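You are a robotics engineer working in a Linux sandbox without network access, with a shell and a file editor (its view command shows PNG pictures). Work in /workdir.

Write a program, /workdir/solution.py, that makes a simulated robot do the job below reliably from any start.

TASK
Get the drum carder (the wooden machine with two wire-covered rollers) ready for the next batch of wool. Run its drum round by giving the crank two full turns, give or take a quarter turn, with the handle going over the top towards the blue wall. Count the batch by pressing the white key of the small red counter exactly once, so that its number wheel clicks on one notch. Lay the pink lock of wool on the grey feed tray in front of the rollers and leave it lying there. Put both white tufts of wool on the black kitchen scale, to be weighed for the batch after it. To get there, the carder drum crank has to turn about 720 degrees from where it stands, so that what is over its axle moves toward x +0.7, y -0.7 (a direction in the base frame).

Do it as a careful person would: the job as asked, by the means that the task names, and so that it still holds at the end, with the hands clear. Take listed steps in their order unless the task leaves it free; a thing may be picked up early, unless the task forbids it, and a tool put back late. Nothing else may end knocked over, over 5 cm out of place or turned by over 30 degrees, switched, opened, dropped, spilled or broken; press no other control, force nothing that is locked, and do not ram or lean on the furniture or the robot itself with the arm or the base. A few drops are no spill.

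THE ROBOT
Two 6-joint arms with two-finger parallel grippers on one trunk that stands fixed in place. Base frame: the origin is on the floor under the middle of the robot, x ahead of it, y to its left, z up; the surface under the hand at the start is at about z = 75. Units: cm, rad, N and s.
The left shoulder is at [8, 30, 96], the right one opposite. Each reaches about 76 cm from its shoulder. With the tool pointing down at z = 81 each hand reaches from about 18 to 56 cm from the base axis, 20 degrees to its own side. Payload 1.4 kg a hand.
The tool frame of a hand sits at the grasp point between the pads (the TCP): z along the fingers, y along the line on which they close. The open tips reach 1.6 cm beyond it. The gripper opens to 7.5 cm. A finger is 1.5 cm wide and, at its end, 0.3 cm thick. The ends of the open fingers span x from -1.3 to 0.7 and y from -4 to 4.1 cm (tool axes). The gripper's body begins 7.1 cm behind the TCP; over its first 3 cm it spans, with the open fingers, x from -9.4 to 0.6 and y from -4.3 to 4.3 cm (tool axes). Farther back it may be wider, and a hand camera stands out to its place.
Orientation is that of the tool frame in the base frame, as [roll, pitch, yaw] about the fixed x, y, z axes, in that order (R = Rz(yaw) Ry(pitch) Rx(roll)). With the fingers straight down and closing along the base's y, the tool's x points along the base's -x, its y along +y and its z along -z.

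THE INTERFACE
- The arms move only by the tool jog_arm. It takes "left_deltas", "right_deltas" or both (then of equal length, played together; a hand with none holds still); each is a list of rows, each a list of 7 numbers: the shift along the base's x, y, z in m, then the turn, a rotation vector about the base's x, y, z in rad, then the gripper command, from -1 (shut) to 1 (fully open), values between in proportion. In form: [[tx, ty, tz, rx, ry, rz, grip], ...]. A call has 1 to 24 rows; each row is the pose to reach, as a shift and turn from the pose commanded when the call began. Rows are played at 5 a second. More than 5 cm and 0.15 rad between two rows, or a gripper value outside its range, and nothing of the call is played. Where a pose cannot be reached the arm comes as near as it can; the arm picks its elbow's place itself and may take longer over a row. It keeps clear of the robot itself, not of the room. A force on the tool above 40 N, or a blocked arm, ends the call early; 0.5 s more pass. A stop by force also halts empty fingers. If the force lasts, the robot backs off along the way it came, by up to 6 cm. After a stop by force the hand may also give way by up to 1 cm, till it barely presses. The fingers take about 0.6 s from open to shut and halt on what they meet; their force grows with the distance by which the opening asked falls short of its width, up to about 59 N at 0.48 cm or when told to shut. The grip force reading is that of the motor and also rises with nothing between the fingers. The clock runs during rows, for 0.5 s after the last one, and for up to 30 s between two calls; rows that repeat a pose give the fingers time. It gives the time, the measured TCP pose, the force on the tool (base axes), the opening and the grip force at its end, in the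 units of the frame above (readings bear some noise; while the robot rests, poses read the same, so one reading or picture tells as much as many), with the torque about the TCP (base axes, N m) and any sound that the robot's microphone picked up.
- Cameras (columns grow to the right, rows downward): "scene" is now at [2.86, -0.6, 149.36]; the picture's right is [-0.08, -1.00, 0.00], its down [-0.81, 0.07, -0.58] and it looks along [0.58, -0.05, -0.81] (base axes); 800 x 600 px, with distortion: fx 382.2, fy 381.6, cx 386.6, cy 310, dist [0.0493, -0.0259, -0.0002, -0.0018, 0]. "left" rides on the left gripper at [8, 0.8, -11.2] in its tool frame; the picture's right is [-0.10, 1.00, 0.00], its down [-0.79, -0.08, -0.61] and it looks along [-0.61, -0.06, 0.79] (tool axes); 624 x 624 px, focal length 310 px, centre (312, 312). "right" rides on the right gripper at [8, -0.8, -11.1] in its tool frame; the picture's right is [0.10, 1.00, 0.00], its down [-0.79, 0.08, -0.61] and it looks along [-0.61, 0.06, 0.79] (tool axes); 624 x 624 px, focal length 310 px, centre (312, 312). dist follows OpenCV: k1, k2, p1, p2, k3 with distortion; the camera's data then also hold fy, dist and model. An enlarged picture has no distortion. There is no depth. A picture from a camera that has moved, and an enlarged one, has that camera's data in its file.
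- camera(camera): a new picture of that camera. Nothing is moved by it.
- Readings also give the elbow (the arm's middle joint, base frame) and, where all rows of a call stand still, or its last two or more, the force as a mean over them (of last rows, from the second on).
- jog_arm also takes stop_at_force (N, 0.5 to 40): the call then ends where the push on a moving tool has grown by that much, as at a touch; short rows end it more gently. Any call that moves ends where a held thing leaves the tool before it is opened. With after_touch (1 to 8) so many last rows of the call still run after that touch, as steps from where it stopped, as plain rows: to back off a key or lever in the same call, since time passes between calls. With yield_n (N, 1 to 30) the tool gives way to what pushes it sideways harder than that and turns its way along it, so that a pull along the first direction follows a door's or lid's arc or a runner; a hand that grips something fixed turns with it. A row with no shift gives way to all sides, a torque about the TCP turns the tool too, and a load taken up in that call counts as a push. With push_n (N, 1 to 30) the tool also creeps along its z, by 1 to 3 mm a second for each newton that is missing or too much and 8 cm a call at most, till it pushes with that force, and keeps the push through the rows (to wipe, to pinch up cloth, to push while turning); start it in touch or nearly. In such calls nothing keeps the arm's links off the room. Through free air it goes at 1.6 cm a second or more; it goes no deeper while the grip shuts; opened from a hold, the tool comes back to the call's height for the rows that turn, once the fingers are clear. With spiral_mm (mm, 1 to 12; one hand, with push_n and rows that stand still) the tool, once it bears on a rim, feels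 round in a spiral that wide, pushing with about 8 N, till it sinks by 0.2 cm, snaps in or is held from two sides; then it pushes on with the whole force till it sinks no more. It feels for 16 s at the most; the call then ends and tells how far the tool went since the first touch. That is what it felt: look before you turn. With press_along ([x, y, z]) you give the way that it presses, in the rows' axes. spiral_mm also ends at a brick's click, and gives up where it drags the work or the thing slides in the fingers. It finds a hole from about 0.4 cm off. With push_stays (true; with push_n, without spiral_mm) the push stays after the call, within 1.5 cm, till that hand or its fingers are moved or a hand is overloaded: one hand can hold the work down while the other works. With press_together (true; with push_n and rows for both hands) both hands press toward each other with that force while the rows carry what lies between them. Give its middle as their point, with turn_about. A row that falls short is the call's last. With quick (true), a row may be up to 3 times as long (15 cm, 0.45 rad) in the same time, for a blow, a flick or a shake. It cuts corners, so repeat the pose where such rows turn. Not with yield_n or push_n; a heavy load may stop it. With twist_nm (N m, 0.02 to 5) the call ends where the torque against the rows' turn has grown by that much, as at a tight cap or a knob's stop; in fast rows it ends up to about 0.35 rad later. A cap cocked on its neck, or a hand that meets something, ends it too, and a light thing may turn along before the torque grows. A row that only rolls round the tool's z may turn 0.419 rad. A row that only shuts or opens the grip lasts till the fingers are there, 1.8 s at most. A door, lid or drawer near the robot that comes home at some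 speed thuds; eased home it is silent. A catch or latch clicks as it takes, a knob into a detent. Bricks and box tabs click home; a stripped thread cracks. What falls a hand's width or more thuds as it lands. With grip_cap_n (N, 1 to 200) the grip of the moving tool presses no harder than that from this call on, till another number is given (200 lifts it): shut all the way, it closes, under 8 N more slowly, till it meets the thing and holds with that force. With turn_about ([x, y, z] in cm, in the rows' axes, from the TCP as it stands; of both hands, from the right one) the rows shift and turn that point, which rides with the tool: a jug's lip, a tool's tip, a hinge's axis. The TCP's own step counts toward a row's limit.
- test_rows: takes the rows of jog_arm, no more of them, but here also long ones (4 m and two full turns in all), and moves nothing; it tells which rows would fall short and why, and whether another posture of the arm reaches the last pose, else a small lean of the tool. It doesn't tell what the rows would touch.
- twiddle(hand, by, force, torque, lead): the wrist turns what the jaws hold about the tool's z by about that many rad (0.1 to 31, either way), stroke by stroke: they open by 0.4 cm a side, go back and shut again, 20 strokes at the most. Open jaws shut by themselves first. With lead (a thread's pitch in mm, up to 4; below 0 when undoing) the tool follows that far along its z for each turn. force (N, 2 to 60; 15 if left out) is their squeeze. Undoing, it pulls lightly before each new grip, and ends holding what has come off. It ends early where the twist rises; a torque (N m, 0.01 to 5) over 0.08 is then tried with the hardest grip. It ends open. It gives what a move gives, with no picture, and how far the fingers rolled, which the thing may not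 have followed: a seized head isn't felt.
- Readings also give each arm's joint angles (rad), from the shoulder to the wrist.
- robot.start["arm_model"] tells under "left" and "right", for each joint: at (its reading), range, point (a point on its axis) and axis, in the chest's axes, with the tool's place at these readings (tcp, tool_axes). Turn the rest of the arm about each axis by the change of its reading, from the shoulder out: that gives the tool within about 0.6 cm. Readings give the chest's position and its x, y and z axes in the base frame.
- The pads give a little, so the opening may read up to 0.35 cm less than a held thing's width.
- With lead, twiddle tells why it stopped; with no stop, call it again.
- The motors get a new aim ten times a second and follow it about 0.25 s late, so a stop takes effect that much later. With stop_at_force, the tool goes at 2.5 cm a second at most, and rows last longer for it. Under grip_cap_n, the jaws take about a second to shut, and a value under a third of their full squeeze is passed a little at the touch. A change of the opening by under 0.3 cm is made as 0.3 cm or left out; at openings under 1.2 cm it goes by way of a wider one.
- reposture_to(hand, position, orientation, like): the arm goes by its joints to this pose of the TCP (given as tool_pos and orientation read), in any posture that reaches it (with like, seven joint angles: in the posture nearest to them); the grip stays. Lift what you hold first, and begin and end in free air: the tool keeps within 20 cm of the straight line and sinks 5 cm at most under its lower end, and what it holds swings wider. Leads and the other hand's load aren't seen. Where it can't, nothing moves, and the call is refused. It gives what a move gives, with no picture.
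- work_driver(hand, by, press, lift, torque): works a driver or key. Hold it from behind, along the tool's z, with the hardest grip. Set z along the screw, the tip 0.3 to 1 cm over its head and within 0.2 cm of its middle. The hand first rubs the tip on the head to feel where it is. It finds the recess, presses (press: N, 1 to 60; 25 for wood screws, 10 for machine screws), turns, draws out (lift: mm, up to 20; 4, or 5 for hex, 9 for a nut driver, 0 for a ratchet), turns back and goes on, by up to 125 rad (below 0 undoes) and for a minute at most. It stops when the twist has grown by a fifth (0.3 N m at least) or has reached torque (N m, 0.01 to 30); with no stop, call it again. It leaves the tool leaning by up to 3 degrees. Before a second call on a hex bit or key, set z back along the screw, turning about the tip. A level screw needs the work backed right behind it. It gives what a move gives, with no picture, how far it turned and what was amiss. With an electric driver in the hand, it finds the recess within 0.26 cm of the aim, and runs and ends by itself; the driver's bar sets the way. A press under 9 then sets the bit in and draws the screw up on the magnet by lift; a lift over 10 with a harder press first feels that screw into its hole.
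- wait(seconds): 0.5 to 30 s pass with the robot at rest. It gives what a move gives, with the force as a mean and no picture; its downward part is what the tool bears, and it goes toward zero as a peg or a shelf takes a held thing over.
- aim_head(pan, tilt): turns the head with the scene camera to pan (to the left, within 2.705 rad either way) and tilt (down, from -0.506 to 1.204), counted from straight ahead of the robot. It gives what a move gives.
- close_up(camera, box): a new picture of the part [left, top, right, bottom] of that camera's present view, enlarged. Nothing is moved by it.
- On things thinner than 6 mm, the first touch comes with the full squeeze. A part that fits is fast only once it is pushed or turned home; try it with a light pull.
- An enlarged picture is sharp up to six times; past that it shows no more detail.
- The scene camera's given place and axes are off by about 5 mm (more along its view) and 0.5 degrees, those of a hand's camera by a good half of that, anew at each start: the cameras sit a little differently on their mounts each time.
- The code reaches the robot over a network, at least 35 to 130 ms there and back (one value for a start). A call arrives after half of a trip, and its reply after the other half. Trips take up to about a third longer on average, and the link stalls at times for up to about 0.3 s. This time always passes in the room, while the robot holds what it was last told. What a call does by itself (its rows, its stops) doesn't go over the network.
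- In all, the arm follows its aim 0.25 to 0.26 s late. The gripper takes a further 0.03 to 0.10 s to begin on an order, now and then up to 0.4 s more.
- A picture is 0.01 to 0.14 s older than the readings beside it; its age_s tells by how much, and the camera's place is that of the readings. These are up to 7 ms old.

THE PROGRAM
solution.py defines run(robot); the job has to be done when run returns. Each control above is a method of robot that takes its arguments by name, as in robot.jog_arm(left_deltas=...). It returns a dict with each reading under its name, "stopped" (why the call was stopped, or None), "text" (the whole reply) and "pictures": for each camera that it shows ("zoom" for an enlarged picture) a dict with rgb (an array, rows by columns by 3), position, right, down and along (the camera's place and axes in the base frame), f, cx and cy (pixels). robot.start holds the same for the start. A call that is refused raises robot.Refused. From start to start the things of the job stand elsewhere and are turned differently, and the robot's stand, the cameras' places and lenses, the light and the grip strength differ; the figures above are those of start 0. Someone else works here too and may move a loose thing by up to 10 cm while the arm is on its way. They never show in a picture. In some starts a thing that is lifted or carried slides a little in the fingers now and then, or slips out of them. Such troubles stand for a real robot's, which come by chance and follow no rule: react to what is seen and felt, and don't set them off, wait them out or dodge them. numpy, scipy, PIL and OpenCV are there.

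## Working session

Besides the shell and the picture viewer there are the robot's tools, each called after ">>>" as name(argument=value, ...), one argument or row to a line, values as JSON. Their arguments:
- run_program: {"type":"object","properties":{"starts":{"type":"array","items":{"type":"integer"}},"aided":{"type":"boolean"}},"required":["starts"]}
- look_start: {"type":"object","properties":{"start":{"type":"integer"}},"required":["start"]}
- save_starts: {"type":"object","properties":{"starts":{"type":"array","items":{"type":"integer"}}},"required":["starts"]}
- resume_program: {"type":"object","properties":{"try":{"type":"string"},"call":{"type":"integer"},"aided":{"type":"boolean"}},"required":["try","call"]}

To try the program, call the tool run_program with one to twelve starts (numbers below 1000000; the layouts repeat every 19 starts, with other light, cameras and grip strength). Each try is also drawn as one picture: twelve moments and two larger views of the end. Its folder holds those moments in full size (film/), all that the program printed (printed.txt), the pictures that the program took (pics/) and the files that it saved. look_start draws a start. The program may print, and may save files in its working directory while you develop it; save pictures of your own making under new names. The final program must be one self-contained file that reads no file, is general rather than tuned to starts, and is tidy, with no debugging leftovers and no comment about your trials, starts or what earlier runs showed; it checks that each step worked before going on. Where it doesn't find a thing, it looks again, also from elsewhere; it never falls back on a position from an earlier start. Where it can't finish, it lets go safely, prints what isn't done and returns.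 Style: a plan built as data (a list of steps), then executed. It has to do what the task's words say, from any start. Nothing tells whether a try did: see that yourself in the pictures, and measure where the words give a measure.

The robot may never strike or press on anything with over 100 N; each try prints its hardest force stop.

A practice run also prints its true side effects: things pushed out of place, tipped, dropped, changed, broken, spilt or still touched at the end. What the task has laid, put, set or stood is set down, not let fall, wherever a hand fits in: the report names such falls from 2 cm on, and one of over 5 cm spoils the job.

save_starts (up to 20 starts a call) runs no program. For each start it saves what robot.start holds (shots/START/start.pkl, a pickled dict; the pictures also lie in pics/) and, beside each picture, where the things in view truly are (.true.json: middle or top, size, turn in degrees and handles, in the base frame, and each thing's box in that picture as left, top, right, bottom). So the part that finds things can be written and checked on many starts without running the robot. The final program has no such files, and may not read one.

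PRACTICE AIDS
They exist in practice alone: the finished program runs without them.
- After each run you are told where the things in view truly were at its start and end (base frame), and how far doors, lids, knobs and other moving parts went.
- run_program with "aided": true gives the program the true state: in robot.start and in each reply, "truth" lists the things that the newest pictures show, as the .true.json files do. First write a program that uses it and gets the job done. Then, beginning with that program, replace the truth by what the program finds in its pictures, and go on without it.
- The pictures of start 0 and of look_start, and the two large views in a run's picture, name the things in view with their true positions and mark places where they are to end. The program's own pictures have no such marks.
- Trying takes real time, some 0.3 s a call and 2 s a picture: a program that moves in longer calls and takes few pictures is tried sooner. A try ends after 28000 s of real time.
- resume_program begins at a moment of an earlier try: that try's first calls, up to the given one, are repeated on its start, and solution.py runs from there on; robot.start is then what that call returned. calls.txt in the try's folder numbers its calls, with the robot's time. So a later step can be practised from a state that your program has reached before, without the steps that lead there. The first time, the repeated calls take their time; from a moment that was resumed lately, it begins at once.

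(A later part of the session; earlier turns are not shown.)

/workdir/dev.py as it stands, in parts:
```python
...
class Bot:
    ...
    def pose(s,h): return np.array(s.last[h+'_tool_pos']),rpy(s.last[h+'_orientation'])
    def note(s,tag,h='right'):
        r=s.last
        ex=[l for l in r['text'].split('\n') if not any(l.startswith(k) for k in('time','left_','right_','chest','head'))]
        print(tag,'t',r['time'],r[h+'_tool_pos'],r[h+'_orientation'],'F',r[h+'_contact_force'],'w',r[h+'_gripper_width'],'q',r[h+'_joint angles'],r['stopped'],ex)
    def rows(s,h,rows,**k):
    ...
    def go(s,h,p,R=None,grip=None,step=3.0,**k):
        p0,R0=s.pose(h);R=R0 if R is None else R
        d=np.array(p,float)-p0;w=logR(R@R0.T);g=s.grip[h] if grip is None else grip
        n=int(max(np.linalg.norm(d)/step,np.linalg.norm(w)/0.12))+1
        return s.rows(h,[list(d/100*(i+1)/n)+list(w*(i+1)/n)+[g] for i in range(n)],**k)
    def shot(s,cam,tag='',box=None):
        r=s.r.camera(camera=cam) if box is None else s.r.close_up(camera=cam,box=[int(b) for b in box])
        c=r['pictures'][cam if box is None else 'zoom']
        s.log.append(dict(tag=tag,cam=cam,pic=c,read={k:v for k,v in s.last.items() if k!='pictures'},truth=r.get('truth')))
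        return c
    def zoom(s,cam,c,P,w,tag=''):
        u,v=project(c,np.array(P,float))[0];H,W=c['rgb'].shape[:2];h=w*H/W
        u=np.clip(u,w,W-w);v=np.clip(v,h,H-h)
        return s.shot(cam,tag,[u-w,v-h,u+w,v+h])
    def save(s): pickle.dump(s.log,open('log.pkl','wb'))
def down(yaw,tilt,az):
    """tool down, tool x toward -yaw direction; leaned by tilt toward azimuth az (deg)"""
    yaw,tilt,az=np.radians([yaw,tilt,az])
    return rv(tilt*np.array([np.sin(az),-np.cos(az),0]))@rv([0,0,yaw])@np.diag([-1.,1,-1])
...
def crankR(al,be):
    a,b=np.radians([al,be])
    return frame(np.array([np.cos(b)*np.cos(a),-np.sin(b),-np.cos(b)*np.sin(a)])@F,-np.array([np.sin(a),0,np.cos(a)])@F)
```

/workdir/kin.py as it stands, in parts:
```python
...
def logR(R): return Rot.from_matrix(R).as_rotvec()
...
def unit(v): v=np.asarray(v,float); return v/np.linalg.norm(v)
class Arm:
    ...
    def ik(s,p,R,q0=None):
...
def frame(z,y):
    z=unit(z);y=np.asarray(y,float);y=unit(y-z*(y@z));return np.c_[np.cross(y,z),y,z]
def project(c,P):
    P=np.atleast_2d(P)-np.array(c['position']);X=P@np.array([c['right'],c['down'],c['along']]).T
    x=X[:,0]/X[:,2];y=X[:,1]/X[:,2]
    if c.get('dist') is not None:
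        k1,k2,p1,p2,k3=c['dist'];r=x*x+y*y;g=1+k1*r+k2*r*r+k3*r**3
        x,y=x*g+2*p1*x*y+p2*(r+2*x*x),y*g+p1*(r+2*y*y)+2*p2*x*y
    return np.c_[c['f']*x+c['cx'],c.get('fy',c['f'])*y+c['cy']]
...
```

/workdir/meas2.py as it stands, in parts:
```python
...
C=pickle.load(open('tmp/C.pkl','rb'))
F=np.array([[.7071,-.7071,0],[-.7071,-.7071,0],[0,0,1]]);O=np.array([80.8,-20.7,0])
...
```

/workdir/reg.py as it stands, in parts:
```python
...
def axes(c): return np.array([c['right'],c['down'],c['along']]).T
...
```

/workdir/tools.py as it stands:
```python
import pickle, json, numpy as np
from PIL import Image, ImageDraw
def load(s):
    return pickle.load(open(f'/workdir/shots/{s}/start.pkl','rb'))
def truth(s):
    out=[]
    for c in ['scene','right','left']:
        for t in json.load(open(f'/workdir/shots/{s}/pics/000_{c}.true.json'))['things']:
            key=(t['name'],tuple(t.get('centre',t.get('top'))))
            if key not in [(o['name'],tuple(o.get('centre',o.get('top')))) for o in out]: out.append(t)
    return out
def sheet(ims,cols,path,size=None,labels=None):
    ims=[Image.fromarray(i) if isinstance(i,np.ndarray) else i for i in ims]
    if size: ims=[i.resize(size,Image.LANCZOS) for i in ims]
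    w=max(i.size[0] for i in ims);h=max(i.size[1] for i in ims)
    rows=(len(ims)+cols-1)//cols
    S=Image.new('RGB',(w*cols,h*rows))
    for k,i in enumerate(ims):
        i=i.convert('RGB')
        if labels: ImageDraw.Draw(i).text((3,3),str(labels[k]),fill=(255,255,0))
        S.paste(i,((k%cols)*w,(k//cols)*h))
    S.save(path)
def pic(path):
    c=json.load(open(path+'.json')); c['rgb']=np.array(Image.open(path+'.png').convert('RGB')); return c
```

View /workdir/tmp/a.png

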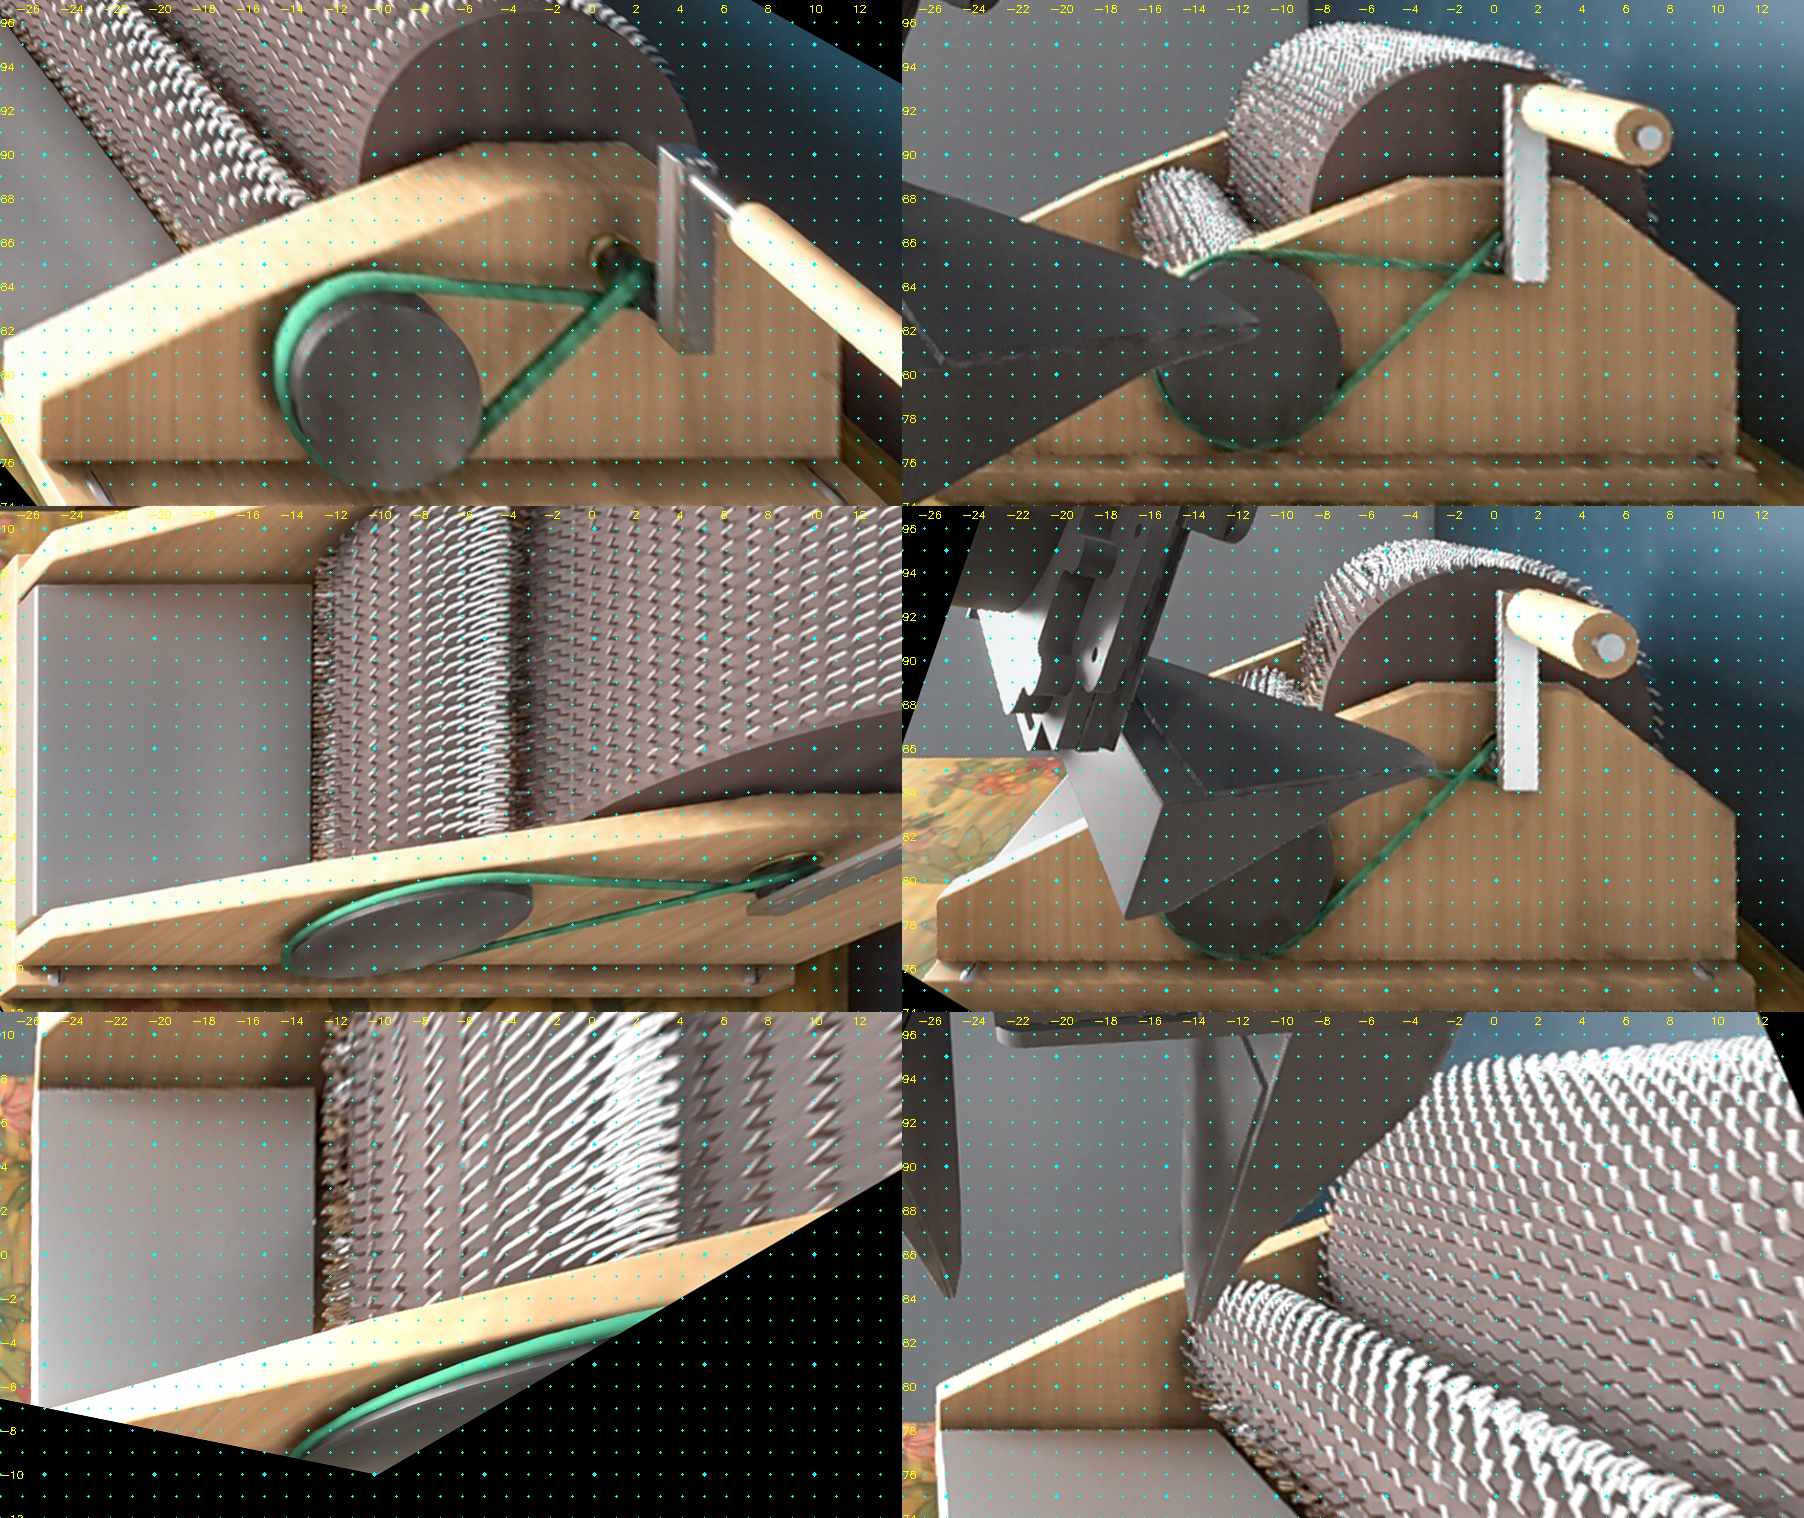

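```bash
cd /workdir; cat > m3.py <<'E'
from meas2 import *
L=lambda P:(np.atleast_2d(P)-O)@F.T
def o(n,px,py,x0,y0): 
    u=(px-x0)/22-27;z=97-(py-y0)/22
    return (C[n],project(C[n],np.array([u,9,z])@F+O)[0])
print('pin end',L(tri([o('c0',1650,137,902,0),o('c1',1611,647,902,506)])))
print('sleeve end',L(tri([o('c0',1643,135,902,0),o('c1',1606,644,902,506)])))
print('arm corner front low',L(tri([o('c0',1514,281,902,0),o('c1',1505,790,902,506),o('s',694,354,0,0)])))
print('arm corner back low',L(tri([o('c0',1548,281,902,0),o('c1',1538,790,902,506),o('s',717,352,0,0)])))
print('pulley',L(tri([o('c0',1243,352,902,0),o('s',389,393,0,0)])))
print('belt cross',L(tri([o('c0',1456,266,902,0),o('s',597,302,0,0),o('c1',1459,775,902,506)])))
# overlay
def draw(c,segs,col=(0,255,255)):
    im=c['rgb'].copy()
    for s in segs:
        cv2.polylines(im,[(project(c,s)*16).astype(np.int32)],False,col,1,cv2.LINE_AA,4)
    return im
def circ(u,w,z,r): a=np.linspace(0,2*np.pi,40);return np.c_[u+r*np.sin(a),np.full(40,w),z+r*np.cos(a)]@F+O
segs=[circ(0,16.6,92.5,1.05),circ(0,11.9,92.5,1.05),circ(-11.7,10.2,81.6,4.3),circ(0,7.2,85.8,8.3)]
for w in(9,7.6,-7.6,-9): segs.append(np.array([[-25.2,w,76.2],[-25.2,w,79],[-3.8,w,88.6],[3.8,w,88.6],[11,w,83],[11,w,76.2],[-25.2,w,76.2]])@F+O)
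segs.append(np.array([[-.75,11,84.9],[-.75,11,93.4],[.75,11,93.4],[.75,11,84.9],[-.75,11,84.9]])@F+O)
a=draw(C['s'],segs)[40:480,200:700];b=draw(C['c1'],segs)[100:340,230:500]
G={g['tag']:g for g in pickle.load(open('runs/004_start0/log.pkl','rb'))}
def grip(tag,st):
    g=G[tag];c=g['pic'];t=C[tag];p=np.array(g['read']['right_tool_pos']);R=rpy(g['read']['right_orientation'])
    D=axes(t)@axes(c).T;R2=D@R;p2=t['position']+D@(p-c['position'])
    return p2,R2
p,R=grip('c0',0);s=G['c0_s']['pic']
box=lambda x,y,z:[p+np.array([[x[0],y[i],z[0]],[x[1],y[i],z[0]],[x[1],y[i],z[1]],[x[0],y[i],z[1]],[x[0],y[i],z[0]]])@R.T for i in(0,1)]
c=draw(s,box((-9.4,.6),(-4.3,4.3),(-7.1,-10.1))+box((-1.3,.7),(-4,-3.75),(1.6,0))+box((6.6,9.4),(-2.2,.6),(-9.8,-12.6)))[100:480,180:700]
p,R=grip('key',0);s=G['key_s']['pic']
d=draw(s,box((-9.4,.6),(-4.3,4.3),(-7.1,-10.1))+box((-1.3,.7),(-.3,.3),(1.6,0))+box((6.6,9.4),(-2.2,.6),(-9.8,-12.6)))[60:440,180:700]
sheet([a,b,c,d],2,'tmp/a.png',size=(900,700))
E
python3 m3.py
```

```text
pin end [[ 0.25 16.79 92.65]]
sleeve end [[ 0.36 16.38 92.63]]
arm corner front low [[-0.47 11.15 85.31]]
arm corner back low [[ 0.95 11.01 85.19]]
pulley [[-11.77  10.32  81.84]]
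belt cross [[-2.14 10.   85.34]]
```

View /workdir/tmp/a.png

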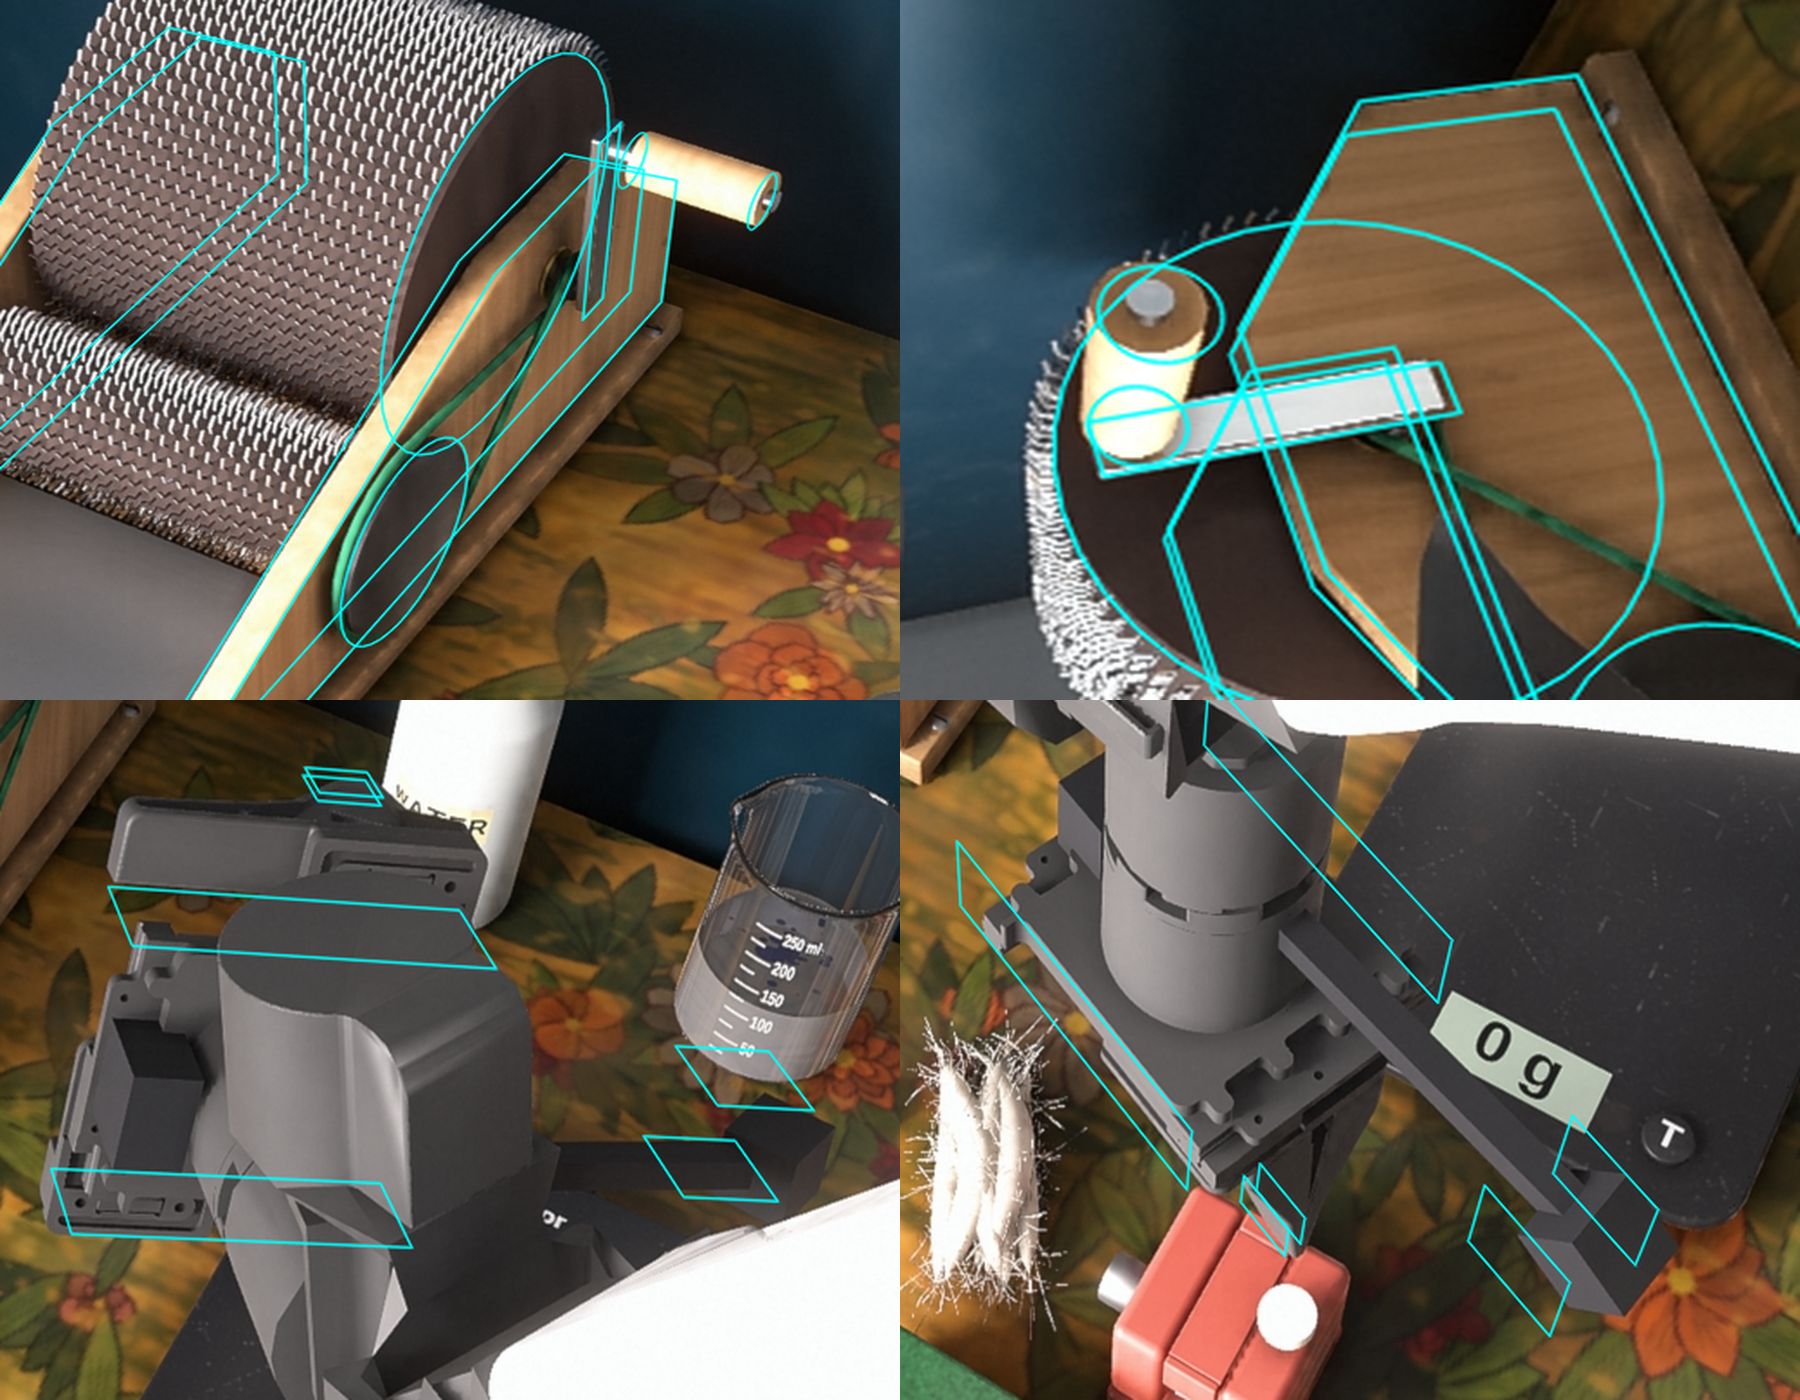

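```bash
cd /workdir; cat > solution.py <<'E'
import sys
sys.path.insert(0,'/workdir')
from dev import *
def run(robot):
    b=Bot(robot);h='right'
    robot.aim_head(pan=-0.25,tilt=0.9)
    c=b.shot('scene','wide')
    p=np.array([46,-8,100.])
    y=unit(p-c['position']);z=unit(np.cross([0,0,1],y));z=z*np.sign(z[1])
    R=frame(z,y)
    A=Arm(robot.start,'right');print(A.ik(p,R,[0.3,.5,1.5,0,1,-1]))
    b.go(h,[40,-12,100],down(0,40,30),-.44)
    b.go(h,p,R,-.44);b.note('side')
    p,R=b.pose(h);b.zoom('scene',c,p-6*R[:,2],110,'side')
    b.shot('right','w2')
    b.go(h,p,R,-1);b.go(h,p,R,-1);b.note('shut');b.shot('right','w0',[212,180,412,380])
    b.go(h,p,R,1);b.go(h,p,R,1);b.note('open');b.shot('right','w7',[212,180,412,380])
    b.save()
E
```

```text
(no output)
```

>>> run_program(
  starts=[0],
)

```text
start 0: the program ran to its end; ended at 13 s after 13 calls; force stops 0; side effects: none; picture: runs/005_start0/film.png
truly, at the start (base frame, cm): carder drum crank middle [79.5, -20.2, 85.8], turned to 0.0 degrees (shut 0.0, open 360.0); counter key middle [29.8, -15.4, 80.7], slid to -0.0 (shut 0.0, open 0.5); lock of wool middle [36.8, 12.2, 76.0], turned 37.0 degrees; feed tray of the carder top [63.8, -4.4, 78.0], turned -135.0 degrees; lock of wool middle [40.3, 6.4, 76.0], turned -135.0 degrees; kitchen scale pan top [45.1, -33.8, 76.8], turned -135.0 degrees; wisp of wool middle [39.1, -8.1, 76.1], turned -14.0 degrees; number wheel middle [31.1, -13.6, 77.7], turned to -0.0 degrees (shut 0.0, open 360.0); row counter middle [31.1, -14.1, 77.5], turned -135.0 degrees; kitchen scale tare button middle [33.9, -30.3, 76.9], slid to -0.0 (shut 0.0, open 0.2); sponge middle [29.0, -2.1, 76.6]; kitchen scale middle [43.8, -32.5, 75.9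], turned -135.0 degrees; sanding block middle [48.8, 17.7, 76.5], turned -45.0 degrees; index card middle [23.7, -42.1, 75.0], turned -135.0 degrees; wire drum brush middle [47.0, 3.2, 76.1], turned -135.0 degrees; ink pad middle [34.6, -51.6, 75.8], turned -135.0 degrees
truly, at the end (base frame, cm): carder drum crank middle [79.5, -20.2, 85.8], turned to 0.0 degrees (shut 0.0, open 360.0); counter key middle [29.8, -15.4, 80.7], slid to -0.0 (shut 0.0, open 0.5); lock of wool middle [36.8, 12.2, 76.0], turned 37.0 degrees; feed tray of the carder top [63.8, -4.4, 78.0], turned -135.0 degrees; lock of wool middle [40.3, 6.4, 76.0], turned -135.0 degrees; kitchen scale pan top [45.1, -33.8, 76.8], turned -135.0 degrees; wisp of wool middle [39.1, -8.1, 76.1], turned -14.0 degrees; wire drum brush middle [47.0, 3.2, 76.1], turned -135.0 degrees; number wheel middle [31.1, -13.6, 77.7], turned to -0.0 degrees (shut 0.0, open 360.0); row counter middle [31.1, -14.1, 77.5], turned -135.0 degrees; sponge middle [29.0, -2.1, 76.6]; carder feed roller middle [70.8, -12.5, 81.6], turned to 0.0 degrees (shut 0.0, open 360.0); kitchen scale tare button middle [33.9, -30.3, 76.9], slid to -0.0 (shut 0.0, open 0.2); kitchen scale middle [43.8, -32.5, 75.9], turned -135.0 degrees; sanding block middle [48.8, 17.7, 76.5], turned -45.0 degrees; mister trigger middle [69.9, -40.4, 92.6], turned to -0.0 degrees (shut 0.0, open 20.0)
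truly, parts that move: carder drum crank turns from 0 (shut) to 360 (open) degrees: 0 at the start, 0 to 0 on the way, 0 at the end; counter key slides from 0 (shut) to 5 (open) mm: -0 at the start, -0 to -0 on the way, -0 at the end; number wheel turns from 0 (shut) to 360 (open) degrees: -0 at the start, -0 to -0 on the way, -0 at the end; kitchen scale tare button slides from 0 (shut) to 2 (open) mm: -0 at the start, -0 to -0 on the way, -0 at the end; carder feed roller turns from 0 (shut) to 360 (open) degrees: 0 at the start, 0 to 0 on the way, 0 at the end; mister trigger turns from 0 (shut) to 20 (open) degrees: -0 at the start, -0 to -0 on the way, -0 at the end
(array([ 0.17,  0.52,  2.35, -1.3 ,  0.31, -2.06]), np.float64(4.605823149702262))
side t 8.9 [44.79, -8.84, 99.63] [-2.189, -1.101, 0.642] F [3.2, -1.4, -0.4] w 2.07 q [0.103, 0.534, 0.0, 1.74, 0.777, 0.267, 2.056] None ['right hand out of reach, approached as far as the arm can: row 1 (row 1: joint 6 at its end (1 is at the shoulder); short by 0.3 cm and 0.105 rad)', "right joints allow a turn about the tool's z of: [0.0, -4.189]"]
shut t 11.0 [44.7, -8.88, 99.67] [-2.166, -1.099, 0.623] F [-2.1, 1.0, -0.8] w 0.0 q [0.101, 0.534, 0.0, 1.744, 0.784, 0.258, 2.053] None ["right joints allow a turn about the tool's z of: [0.0, -4.189]"]
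open t 13.2 [44.84, -8.9, 100.03] [-2.2, -1.112, 0.656] F [-3.0, 1.3, 0.1] w 7.45 q [0.101, 0.532, 0.0, 1.73, 0.792, 0.265, 2.042] None ["right joints allow a turn about the tool's z of: [0.0, -4.189]"]
```

```bash
cd /workdir; cat > m4.py <<'E'
from reg import *
G={g['tag']:g for g in pickle.load(open('runs/005_start0/log.pkl','rb'))}
g=G['side'];c=g['pic'];p=np.array(g['read']['right_tool_pos'])+[.9,-.5,0];R=rpy(g['read']['right_orientation'])
S=28;a=(-12,13);b=(-20,4)
A,B=np.meshgrid(np.arange(a[0],a[1],1/S),np.arange(b[1],b[0],-1/S))
y=-1.05 if R[2,1]<0 else 1.05
P=np.c_[A.ravel(),np.full(A.size,y),B.ravel()]@R.T+p;uv=project(c,P).astype(np.float32).reshape(*A.shape,2)
im=cv2.remap(c['rgb'],uv[...,0],uv[...,1],cv2.INTER_CUBIC)
for x in range(*a):
    cv2.putText(im,str(x),(int((x-a[0])*S)-6,12),0,.35,(255,255,0))
    for y in range(*b): cv2.circle(im,(int((x-a[0])*S),int((b[1]-y)*S)),1 if (x%5 or y%5) else 2,(0,255,255),-1)
for y in range(*b): cv2.putText(im,str(y),(0,int((b[1]-y)*S)+4),0,.35,(255,255,0))
def tips(t):
    g=G[t];c=g['pic'];p=np.array(g['read']['right_tool_pos']);R=rpy(g['read']['right_orientation']);w=g['read']['right_gripper_width']/2
    im=c['rgb'].copy()
    for s in(-1,1):
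        for x in(-1.3,-.3,.7):
            cv2.circle(im,tuple(project(c,p+R@[x,s*w,1.6])[0].astype(int)),3,(0,255,255),-1)
        cv2.circle(im,tuple(project(c,p+R@[0,s*w,0])[0].astype(int)),3,(255,0,255),-1)
    return im
sheet([im,tips('w0'),tips('w7')],3,'tmp/a.png')
E
python3 m4.py
```

```text
(no output)
```

View /workdir/tmp/a.png

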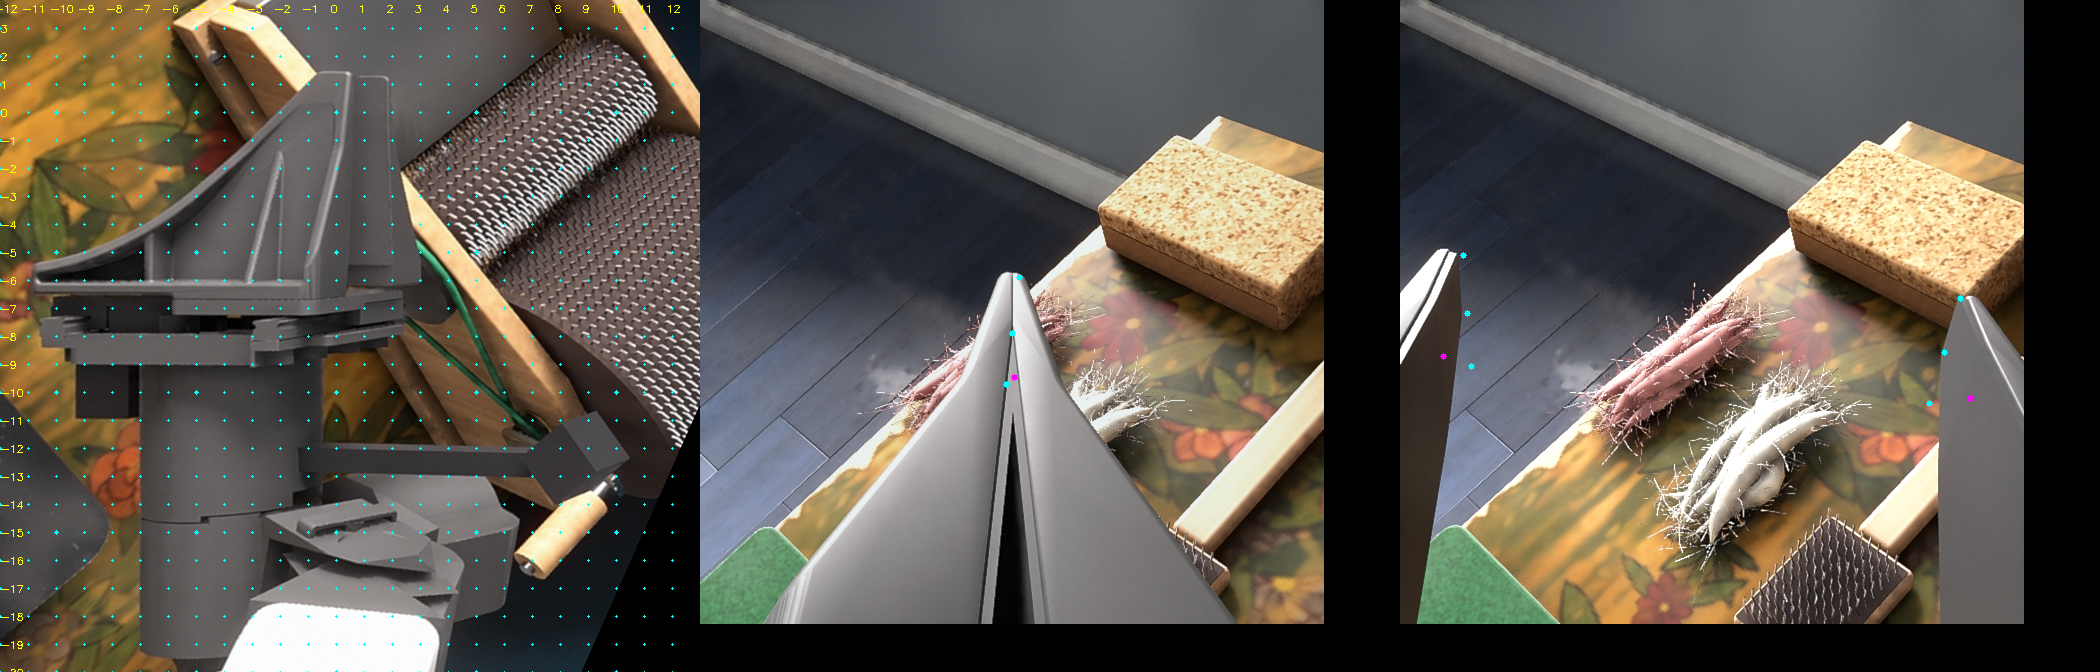

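```bash
cd /workdir; cat > crankplan2.py <<'E'
from tools import *; from kin import *
from dev import crankR,F
np.set_printoptions(precision=2,suppress=True,linewidth=200)
O=np.array([79.5,-20.2,0])
prof=np.array([(-.7,1.5),(-2,0),(-3,-1),(-4,-2),(-5,-2.9),(-6,-3.8),(-7.7,-4.8),(-9.4,-5.5)])
P=[]
for s in(-1,1):
    for x,z in prof:
        th=.3+2.3*(1.5-z)/7
        for xx in(x,.65):
            for y in(1,1+th/2,1+th): P.append((xx,s*y,z))
for z in(-6.5,-8.6):
    for x in(-9.4,-4.4,0.6):
        for y in np.linspace(-4.3,4.3,5): P.append((x,y,z))
for y in(-1.5,1.5):P.append((-9.4,y,-10.8))
for z in(-13,-17,-21,-24):
    for a in np.arange(8)*np.pi/4: P.append((-4.4+3.1*np.cos(a),3.1*np.sin(a),z))
al=np.array([-.61,.06,.79]);dn=np.array([-.79,.08,-.61]);rt=np.array([.1,1,0])
for a in(-1.2,1.2):
    for b in(-1.2,1.2):
        for c in(-.2,-2.7): P.append(np.array([8,-.8,-11.1])+a*rt+b*dn+c*al)
H=np.array(P)
poly=np.array([[-25.2,76.2],[-25.2,79],[-3.8,88.6],[3.8,88.6],[11,83],[11,76.2]],np.float32)
def clear(Q,th):
    u,w,z=Q.T;mx=lambda a:np.maximum(a,0)
    table=(z-75).min()
    sc=np.sqrt(mx(abs(u+16.5)-11)**2+mx(abs(w-33.9)-8.5)**2+mx(z-76.8)**2).min()
    r=np.interp(z,[75,87,90.5,97],[3.1,3.1,1.5,1.5])
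    bot=np.hypot(mx(np.hypot(u-7.5,w-24.7)-r),mx(z-97)).min()
    noz=np.sqrt(mx(abs(u-7.5)-1.4)**2+mx(abs(w-24)-4.9)**2+mx(abs(z-94)-3.1)**2).min()
    a=u*np.sin(th)+(z-85.8)*np.cos(th);b=u*np.cos(th)-(z-85.8)*np.sin(th)
    arm=np.sqrt(mx(abs(a-3.35)-4.1)**2+mx(abs(b)-.75)**2+mx(w-11.1)**2).min()
    d=np.array([-cv2.pointPolygonTest(poly,(float(a),float(b)),True) for a,b in zip(u,z)])
    side=np.hypot(mx(d),mx(w-9)).min()
    pul=np.hypot(mx(np.hypot(u+11.7,z-81.6)-4.5),mx(w-10.4)).min()
    belt=np.sqrt(mx(abs(u+6)-6)**2+mx(abs(z-83)-3.5)**2+mx(w-10.2)**2).min()
    drum=np.hypot(mx(np.hypot(u,z-85.8)-9),mx(w-7.3)).min()
    return np.array([table,sc,min(bot,noz),arm,side,pul,belt,drum])
if __name__=='__main__':
  print('table scale bottle arm side pulley belt drum')
  A=Arm(load(0),'right')
  for wg,g in((14.6,(-.5,0)),(15.2,(-.5,0))):
    for a in(10,20,30,40):
        for be in(26,30,34,38):
            R=crankR(a,be);Rl=F@R;cl=np.ones(8)*99;q=np.array([0,1.2,1.8,0.3,1.57,-1]);Qs=[];err=0
            for th in np.arange(24)*np.pi/12:
                p=np.array([6.7*np.sin(th),wg,85.8+6.7*np.cos(th)])-Rl@[g[0],0,g[1]]
                cl=np.minimum(cl,clear(p+H@Rl.T,th));q,e=A.ik(p@F+O,R,q);Qs.append(q);err=max(err,e)
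            print(wg,a,be,cl.round(1),'elbow',np.array(Qs)[:,2].min().round(2),round(err,1))
E
python3 crankplan2.py; python3 -c "
from meas2 import *
L=lambda P:(np.atleast_2d(P)-O)@F.T
Image.fromarray(C['s2']['rgb']).save('tmp/a.png')
c=C['s2']
for w in (24,24.7,25.4): print(w,project(c,np.array([[7.5,w,75],[7.5,w,91]])@F+O).ravel())
"
```

```text
table scale bottle arm side pulley belt drum
14.6 10 26 [0.8 2.9 2.5 0.1 0.  0.  0.  1.7] elbow 1.26 0.0
14.6 10 30 [0.7 2.9 2.3 0.4 0.6 0.  0.  2.3] elbow 1.31 0.0
14.6 10 34 [0.7 2.8 2.1 0.6 1.3 0.  0.1 3. ] elbow 1.35 0.0
14.6 10 38 [0.6 2.7 1.8 1.1 2.  0.6 0.8 3.7] elbow 1.39 0.0
14.6 20 26 [1.9 3.8 2.2 0.1 0.  0.  0.  1.7] elbow 1.24 0.0
14.6 20 30 [1.8 3.7 2.  0.4 0.6 0.  0.  2.3] elbow 1.29 0.0
14.6 20 34 [1.7 3.4 1.7 0.6 1.3 0.  0.1 3. ] elbow 1.34 0.0
14.6 20 38 [1.6 3.4 1.3 1.1 2.  0.6 0.8 3.7] elbow 1.37 0.0
14.6 30 26 [2.  4.7 1.7 0.2 0.  0.  0.  1.7] elbow 1.13 0.0
14.6 30 30 [2.  4.4 1.4 0.4 0.6 0.  0.  2.3] elbow 1.2 0.0
14.6 30 34 [2.  4.  1.1 0.6 1.3 0.  0.1 3. ] elbow 1.25 0.0
14.6 30 38 [2.  3.8 0.8 1.1 2.  0.6 0.8 3.7] elbow 1.3 0.0
14.6 40 26 [1.9 5.6 1.  0.1 0.  0.  0.  1.7] elbow 0.93 0.0
14.6 40 30 [1.9 5.1 0.6 0.4 0.6 0.  0.  2.3] elbow 1.03 0.0
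14.6 40 34 [1.9 4.6 0.3 0.6 1.3 0.  0.1 3. ] elbow 1.1 0.0
14.6 40 38 [1.9 4.2 0.  1.1 2.  0.6 0.8 3.7] elbow 1.16 0.0
15.2 10 26 [0.8 2.9 2.  0.1 0.6 0.  0.  2.3] elbow 1.3 0.0
15.2 10 30 [0.7 2.9 1.8 0.4 1.2 0.  0.  2.9] elbow 1.35 0.0
15.2 10 34 [0.7 2.8 1.6 1.  1.9 0.5 0.7 3.6] elbow 1.39 0.0
15.2 10 38 [0.6 2.6 1.5 1.6 2.6 1.2 1.4 4.3] elbow 1.42 0.0
15.2 20 26 [1.9 3.8 1.7 0.1 0.6 0.  0.  2.3] elbow 1.27 0.0
15.2 20 30 [1.8 3.7 1.5 0.4 1.2 0.  0.  2.9] elbow 1.33 0.0
15.2 20 34 [1.7 3.4 1.3 1.  1.9 0.5 0.7 3.6] elbow 1.37 0.0
15.2 20 38 [1.6 3.4 1.  1.6 2.6 1.2 1.4 4.3] elbow 1.41 0.0
15.2 30 26 [2.  4.7 1.3 0.2 0.6 0.  0.  2.3] elbow 1.17 0.0
15.2 30 30 [2.  4.4 1.  0.5 1.2 0.  0.  2.9] elbow 1.23 0.0
15.2 30 34 [2.  4.  0.8 1.  1.9 0.5 0.7 3.6] elbow 1.29 0.0
15.2 30 38 [2.  3.8 0.6 1.6 2.6 1.2 1.4 4.3] elbow 1.33 0.0
15.2 40 26 [1.9 5.6 0.7 0.1 0.6 0.  0.  2.3] elbow 0.98 0.0
15.2 40 30 [1.9 5.1 0.3 0.4 1.2 0.  0.  2.9] elbow 1.07 0.0
15.2 40 34 [1.9 4.6 0.1 1.  1.9 0.5 0.7 3.6] elbow 1.14 0.0
15.2 40 38 [1.9 4.2 0.  1.6 2.6 1.2 1.4 4.3] elbow 1.2 0.0
24 [369.45 354.84 416.02 165.39]
24.7 [379.04 358.59 427.03 169.18]
25.4 [388.67 362.35 438.09 173.  ]
```

```bash
cd /workdir; cat > solution.py <<'E'
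import sys
sys.path.insert(0,'/workdir')
from dev import *
def run(robot):
    b=Bot(robot);h='right'
    robot.aim_head(pan=-0.25,tilt=0.9)
    c=b.shot('scene','wide')
    O=np.array([79.5,-20.2,0]);R=crankR(20,37)
    H=np.array([0,15,92.5])@F+O;p=H+R[:,0]*.5
    b.go(h,[40,-26,100],down(0,40,0),.4)
    b.go(h,p-14*R[:,2],R,.4);b.note('c0')
    for i in range(2): b.go(h,p-5*R[:,2],R,.4);b.note('pre')
    b.shot('right','pre')
    for i in range(2): b.go(h,p,R,.4,step=1);b.note('at')
    b.shot('right','at')
    b.rows(h,[[0,0,0,0,0,0,-1]]*4);b.note('shut');b.shot('right','shut')
    def crank():
        return [round(t['now'],1) for t in b.last.get('truth',[]) if 'crank' in t['name']]
    th=0
    for k in range(8):
        a=th+np.arange(1,13)*np.pi/24
        d=np.c_[np.sin(a)-np.sin(th),0*a,np.cos(a)-np.cos(th)]*6.7@F/100
        b.rows(h,[list(x)+[0,0,0,-1] for x in d]);th=a[-1]
        q=(b.pose(h)[0]-O)@F.T
        print('turn',np.degrees(th).round(),q,'r',np.hypot(q[0],q[2]-85.8).round(2),'F',np.array(b.last['right_contact_force'])@F.T,b.last['right_ft_torque'],b.last['right_gripper_width'],b.last['right_finger_force'],crank(),b.last['stopped'],np.degrees(logR(b.pose(h)[1]@R.T)@F.T))
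        b.shot('right','t%d'%k)
        if k==0: b.zoom('scene',c,H,100,'s0')
        if b.last['stopped']: break
    b.rows(h,[[0,0,0,0,0,0,.4]]*4);b.note('open')
    b.go(h,p-14*R[:,2],R,.4);b.note('back')
    b.save()
E
```

```text
(no output)
```

>>> run_program(
  starts=[0],
  aided=true,
)

```text
start 0: the program ran to its end; ended at 41 s after 31 calls; force stops 0; side effects: none; picture: runs/006_start0/film.png
truly, at the start (base frame, cm): carder drum crank middle [79.5, -20.2, 85.8], turned to 0.0 degrees (shut 0.0, open 360.0); counter key middle [29.8, -15.4, 80.7], slid to -0.0 (shut 0.0, open 0.5); lock of wool middle [36.8, 12.2, 76.0], turned 37.0 degrees; feed tray of the carder top [63.8, -4.4, 78.0], turned -135.0 degrees; lock of wool middle [40.3, 6.4, 76.0], turned -135.0 degrees; kitchen scale pan top [45.1, -33.8, 76.8], turned -135.0 degrees; wisp of wool middle [39.1, -8.1, 76.1], turned -14.0 degrees; number wheel middle [31.1, -13.6, 77.7], turned to -0.0 degrees (shut 0.0, open 360.0); row counter middle [31.1, -14.1, 77.5], turned -135.0 degrees; kitchen scale tare button middle [33.9, -30.3, 76.9], slid to -0.0 (shut 0.0, open 0.2); sponge middle [29.0, -2.1, 76.6]; kitchen scale middle [43.8, -32.5, 75.9], turned -135.0 degrees; sanding block middle [48.8, 17.7, 76.5], turned -45.0 degrees; index card middle [23.7, -42.1, 75.0], turned -135.0 degrees; wire drum brush middle [47.0, 3.2, 76.1], turned -135.0 degrees; ink pad middle [34.6, -51.6, 75.8], turned -135.0 degrees
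truly, at the end (base frame, cm): carder drum crank middle [79.5, -20.2, 85.8], turned to 0.8 degrees (shut 0.0, open 360.0); counter key middle [29.8, -15.4, 80.7], slid to -0.0 (shut 0.0, open 0.5); lock of wool middle [36.8, 12.2, 76.0], turned 37.0 degrees; feed tray of the carder top [63.8, -4.4, 78.0], turned -135.0 degrees; lock of wool middle [40.3, 6.4, 76.0], turned -135.0 degrees; kitchen scale pan top [45.1, -33.8, 76.8], turned -135.0 degrees; wisp of wool middle [39.1, -8.1, 76.1], turned -14.0 degrees; mister trigger middle [69.9, -40.4, 92.6], turned to -0.0 degrees (shut 0.0, open 20.0); water mister middle [67.8, -42.5, 86.0], turned -135.0 degrees; kitchen scale middle [43.8, -32.5, 75.9], turned -135.0 degrees; carder feed roller middle [70.8, -12.5, 81.6], turned to 0.2 degrees (shut 0.0, open 360.0); dye beaker middle [57.3, -53.0, 79.7], turned -135.0 degrees; kitchen scale tare button middle [33.9, -30.3, 76.9], slid to -0.0 (shut 0.0, open 0.2); row counter middle [31.1, -14.1, 77.5], turned -135.0 degrees; number wheel middle [31.1, -13.6, 77.7], turned to -0.0 degrees (shut 0.0, open 360.0); sanding block middle [48.8, 17.7, 76.5], turned -45.0 degrees
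truly, parts that move: carder drum crank turns from 0 (shut) to 360 (open) degrees: 0 at the start, -23.3 to 73.4 on the way, 0.8 at the end; counter key slides from 0 (shut) to 5 (open) mm: -0 at the start, -0 to -0 on the way, -0 at the end; number wheel turns from 0 (shut) to 360 (open) degrees: -0 at the start, -0 to -0 on the way, -0 at the end; kitchen scale tare button slides from 0 (shut) to 2 (open) mm: -0 at the start, -0 to -0 on the way, -0 at the end; carder feed roller turns from 0 (shut) to 360 (open) degrees: 0 at the start, -4.7 to 14.7 on the way, 0.2 at the end; mister trigger turns from 0 (shut) to 20 (open) degrees: -0 at the start, -0 to -0 on the way, -0 at the end
, -0.693, 1.801, -1.286] None ["right joints allow a turn about the tool's z of: [3.316, -0.698]"]
pre t 8.4 [64.15, -30.79, 93.84] [-1.853, 0.204, -1.735] F [-3.0, -0.8, 2.7] w 5.29 q [0.119, 0.604, 0.0, 1.916, -0.665, 1.785, -1.297] None ["right joints allow a turn about the tool's z of: [3.316, -0.698]"]
at t 10.2 [68.79, -31.28, 92.54] [-1.85, 0.204, -1.737] F [-6.0, -0.2, 1.6] w 5.29 q [0.098, 0.771, 0.0, 1.676, -0.595, 1.77, -1.302] None ["right joints allow a turn about the tool's z of: [3.316, -0.698]"]
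at t 11.0 [68.85, -31.33, 92.57] [-1.855, 0.208, -1.742] F [-4.8, -1.1, 1.6] w 5.29 q [0.098, 0.771, 0.0, 1.667, -0.583, 1.772, -1.297] None ["right joints allow a turn about the tool's z of: [3.316, -0.698]"]
shut t 12.7 [68.89, -31.39, 92.67] [-1.85, 0.211, -1.74] F [-4.5, -0.3, 1.5] w 2.0 q [0.096, 0.771, 0.0, 1.667, -0.59, 1.77, -1.295] None ["right joints allow a turn about the tool's z of: [3.316, -0.698]"]
turn 90.0 [ 7.26 15.28 87.63] r 7.49 F [-13.72  10.75   7.9 ] [0.36, 0.15, 0.15] 1.96 59.1 [73.3] None [ 1.81  0.63 -1.26]
turn 180.0 [ 5.19 14.99 89.68] r 6.48 F [ 24.04 -13.58   6.7 ] [-1.02, 0.97, -0.27] 2.0 58.9 [49.9] None [ 4.86 15.14 -0.6 ]
turn 270.0 [-3.63 15.03 92.02] r 7.2 F [ 7.35 -6.65  2.3 ] [-0.91, 0.26, -0.3] 2.0 58.8 [-23.2] None [ 2.62 10.88 -1.33]
turn 360.0 [-0.34 15.33 92.83] r 7.04 F [-12.87   8.2    3.  ] [0.41, 0.04, -0.26] 2.0 59.3 [-0.3] None [ 1.72 -1.01 -1.35]
turn 450.0 [ 7.22 15.34 87.66] r 7.46 F [-11.95   8.98   7.4 ] [0.38, 0.14, 0.17] 1.93 59.5 [73.3] None [ 1.68  0.25 -1.57]
turn 540.0 [ 5.21 15.03 89.57] r 6.43 F [ 23.9  -13.01   6.4 ] [-1.05, 1.0, -0.08] 2.0 58.9 [51.1] None [ 4.96 14.85 -0.43]
turn 630.0 [-3.56 15.06 92.02] r 7.17 F [ 6.08 -3.96  5.6 ] [-0.98, 0.39, -0.08] 1.98 58.9 [-22.3] None [ 2.63 10.93 -1.57]
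turn 720.0 [-0.07 15.34 92.85] r 7.05 F [-11.24   7.42   3.6 ] [0.38, -0.05, -0.27] 2.0 59.1 [2.2] None [ 1.71 -0.92 -1.65]
open t 39.8 [68.56, -30.96, 92.95] [-1.848, 0.242, -1.773] F [0.7, 0.6, -0.2] w 5.29 q [0.113, 0.761, 0.0, 1.672, -0.585, 1.808, -1.253] None ["right hand out of reach, approached as far as the arm can: row 1 (row 1: the arm can't take that pose from this posture; short by 0.0 cm and 0.052 rad)", "right joints allow a turn about the tool's z of: [3.316, -0.698]"]
back t 41.4 [55.78, -30.44, 94.71] [-1.867, 0.211, -1.749] F [6.6, 0.9, -3.1] w 5.29 q [0.159, 0.339, 0.0, 2.286, -0.754, 1.833, -1.271] None ["right joints allow a turn about the tool's z of: [3.316, -0.698]"]
```

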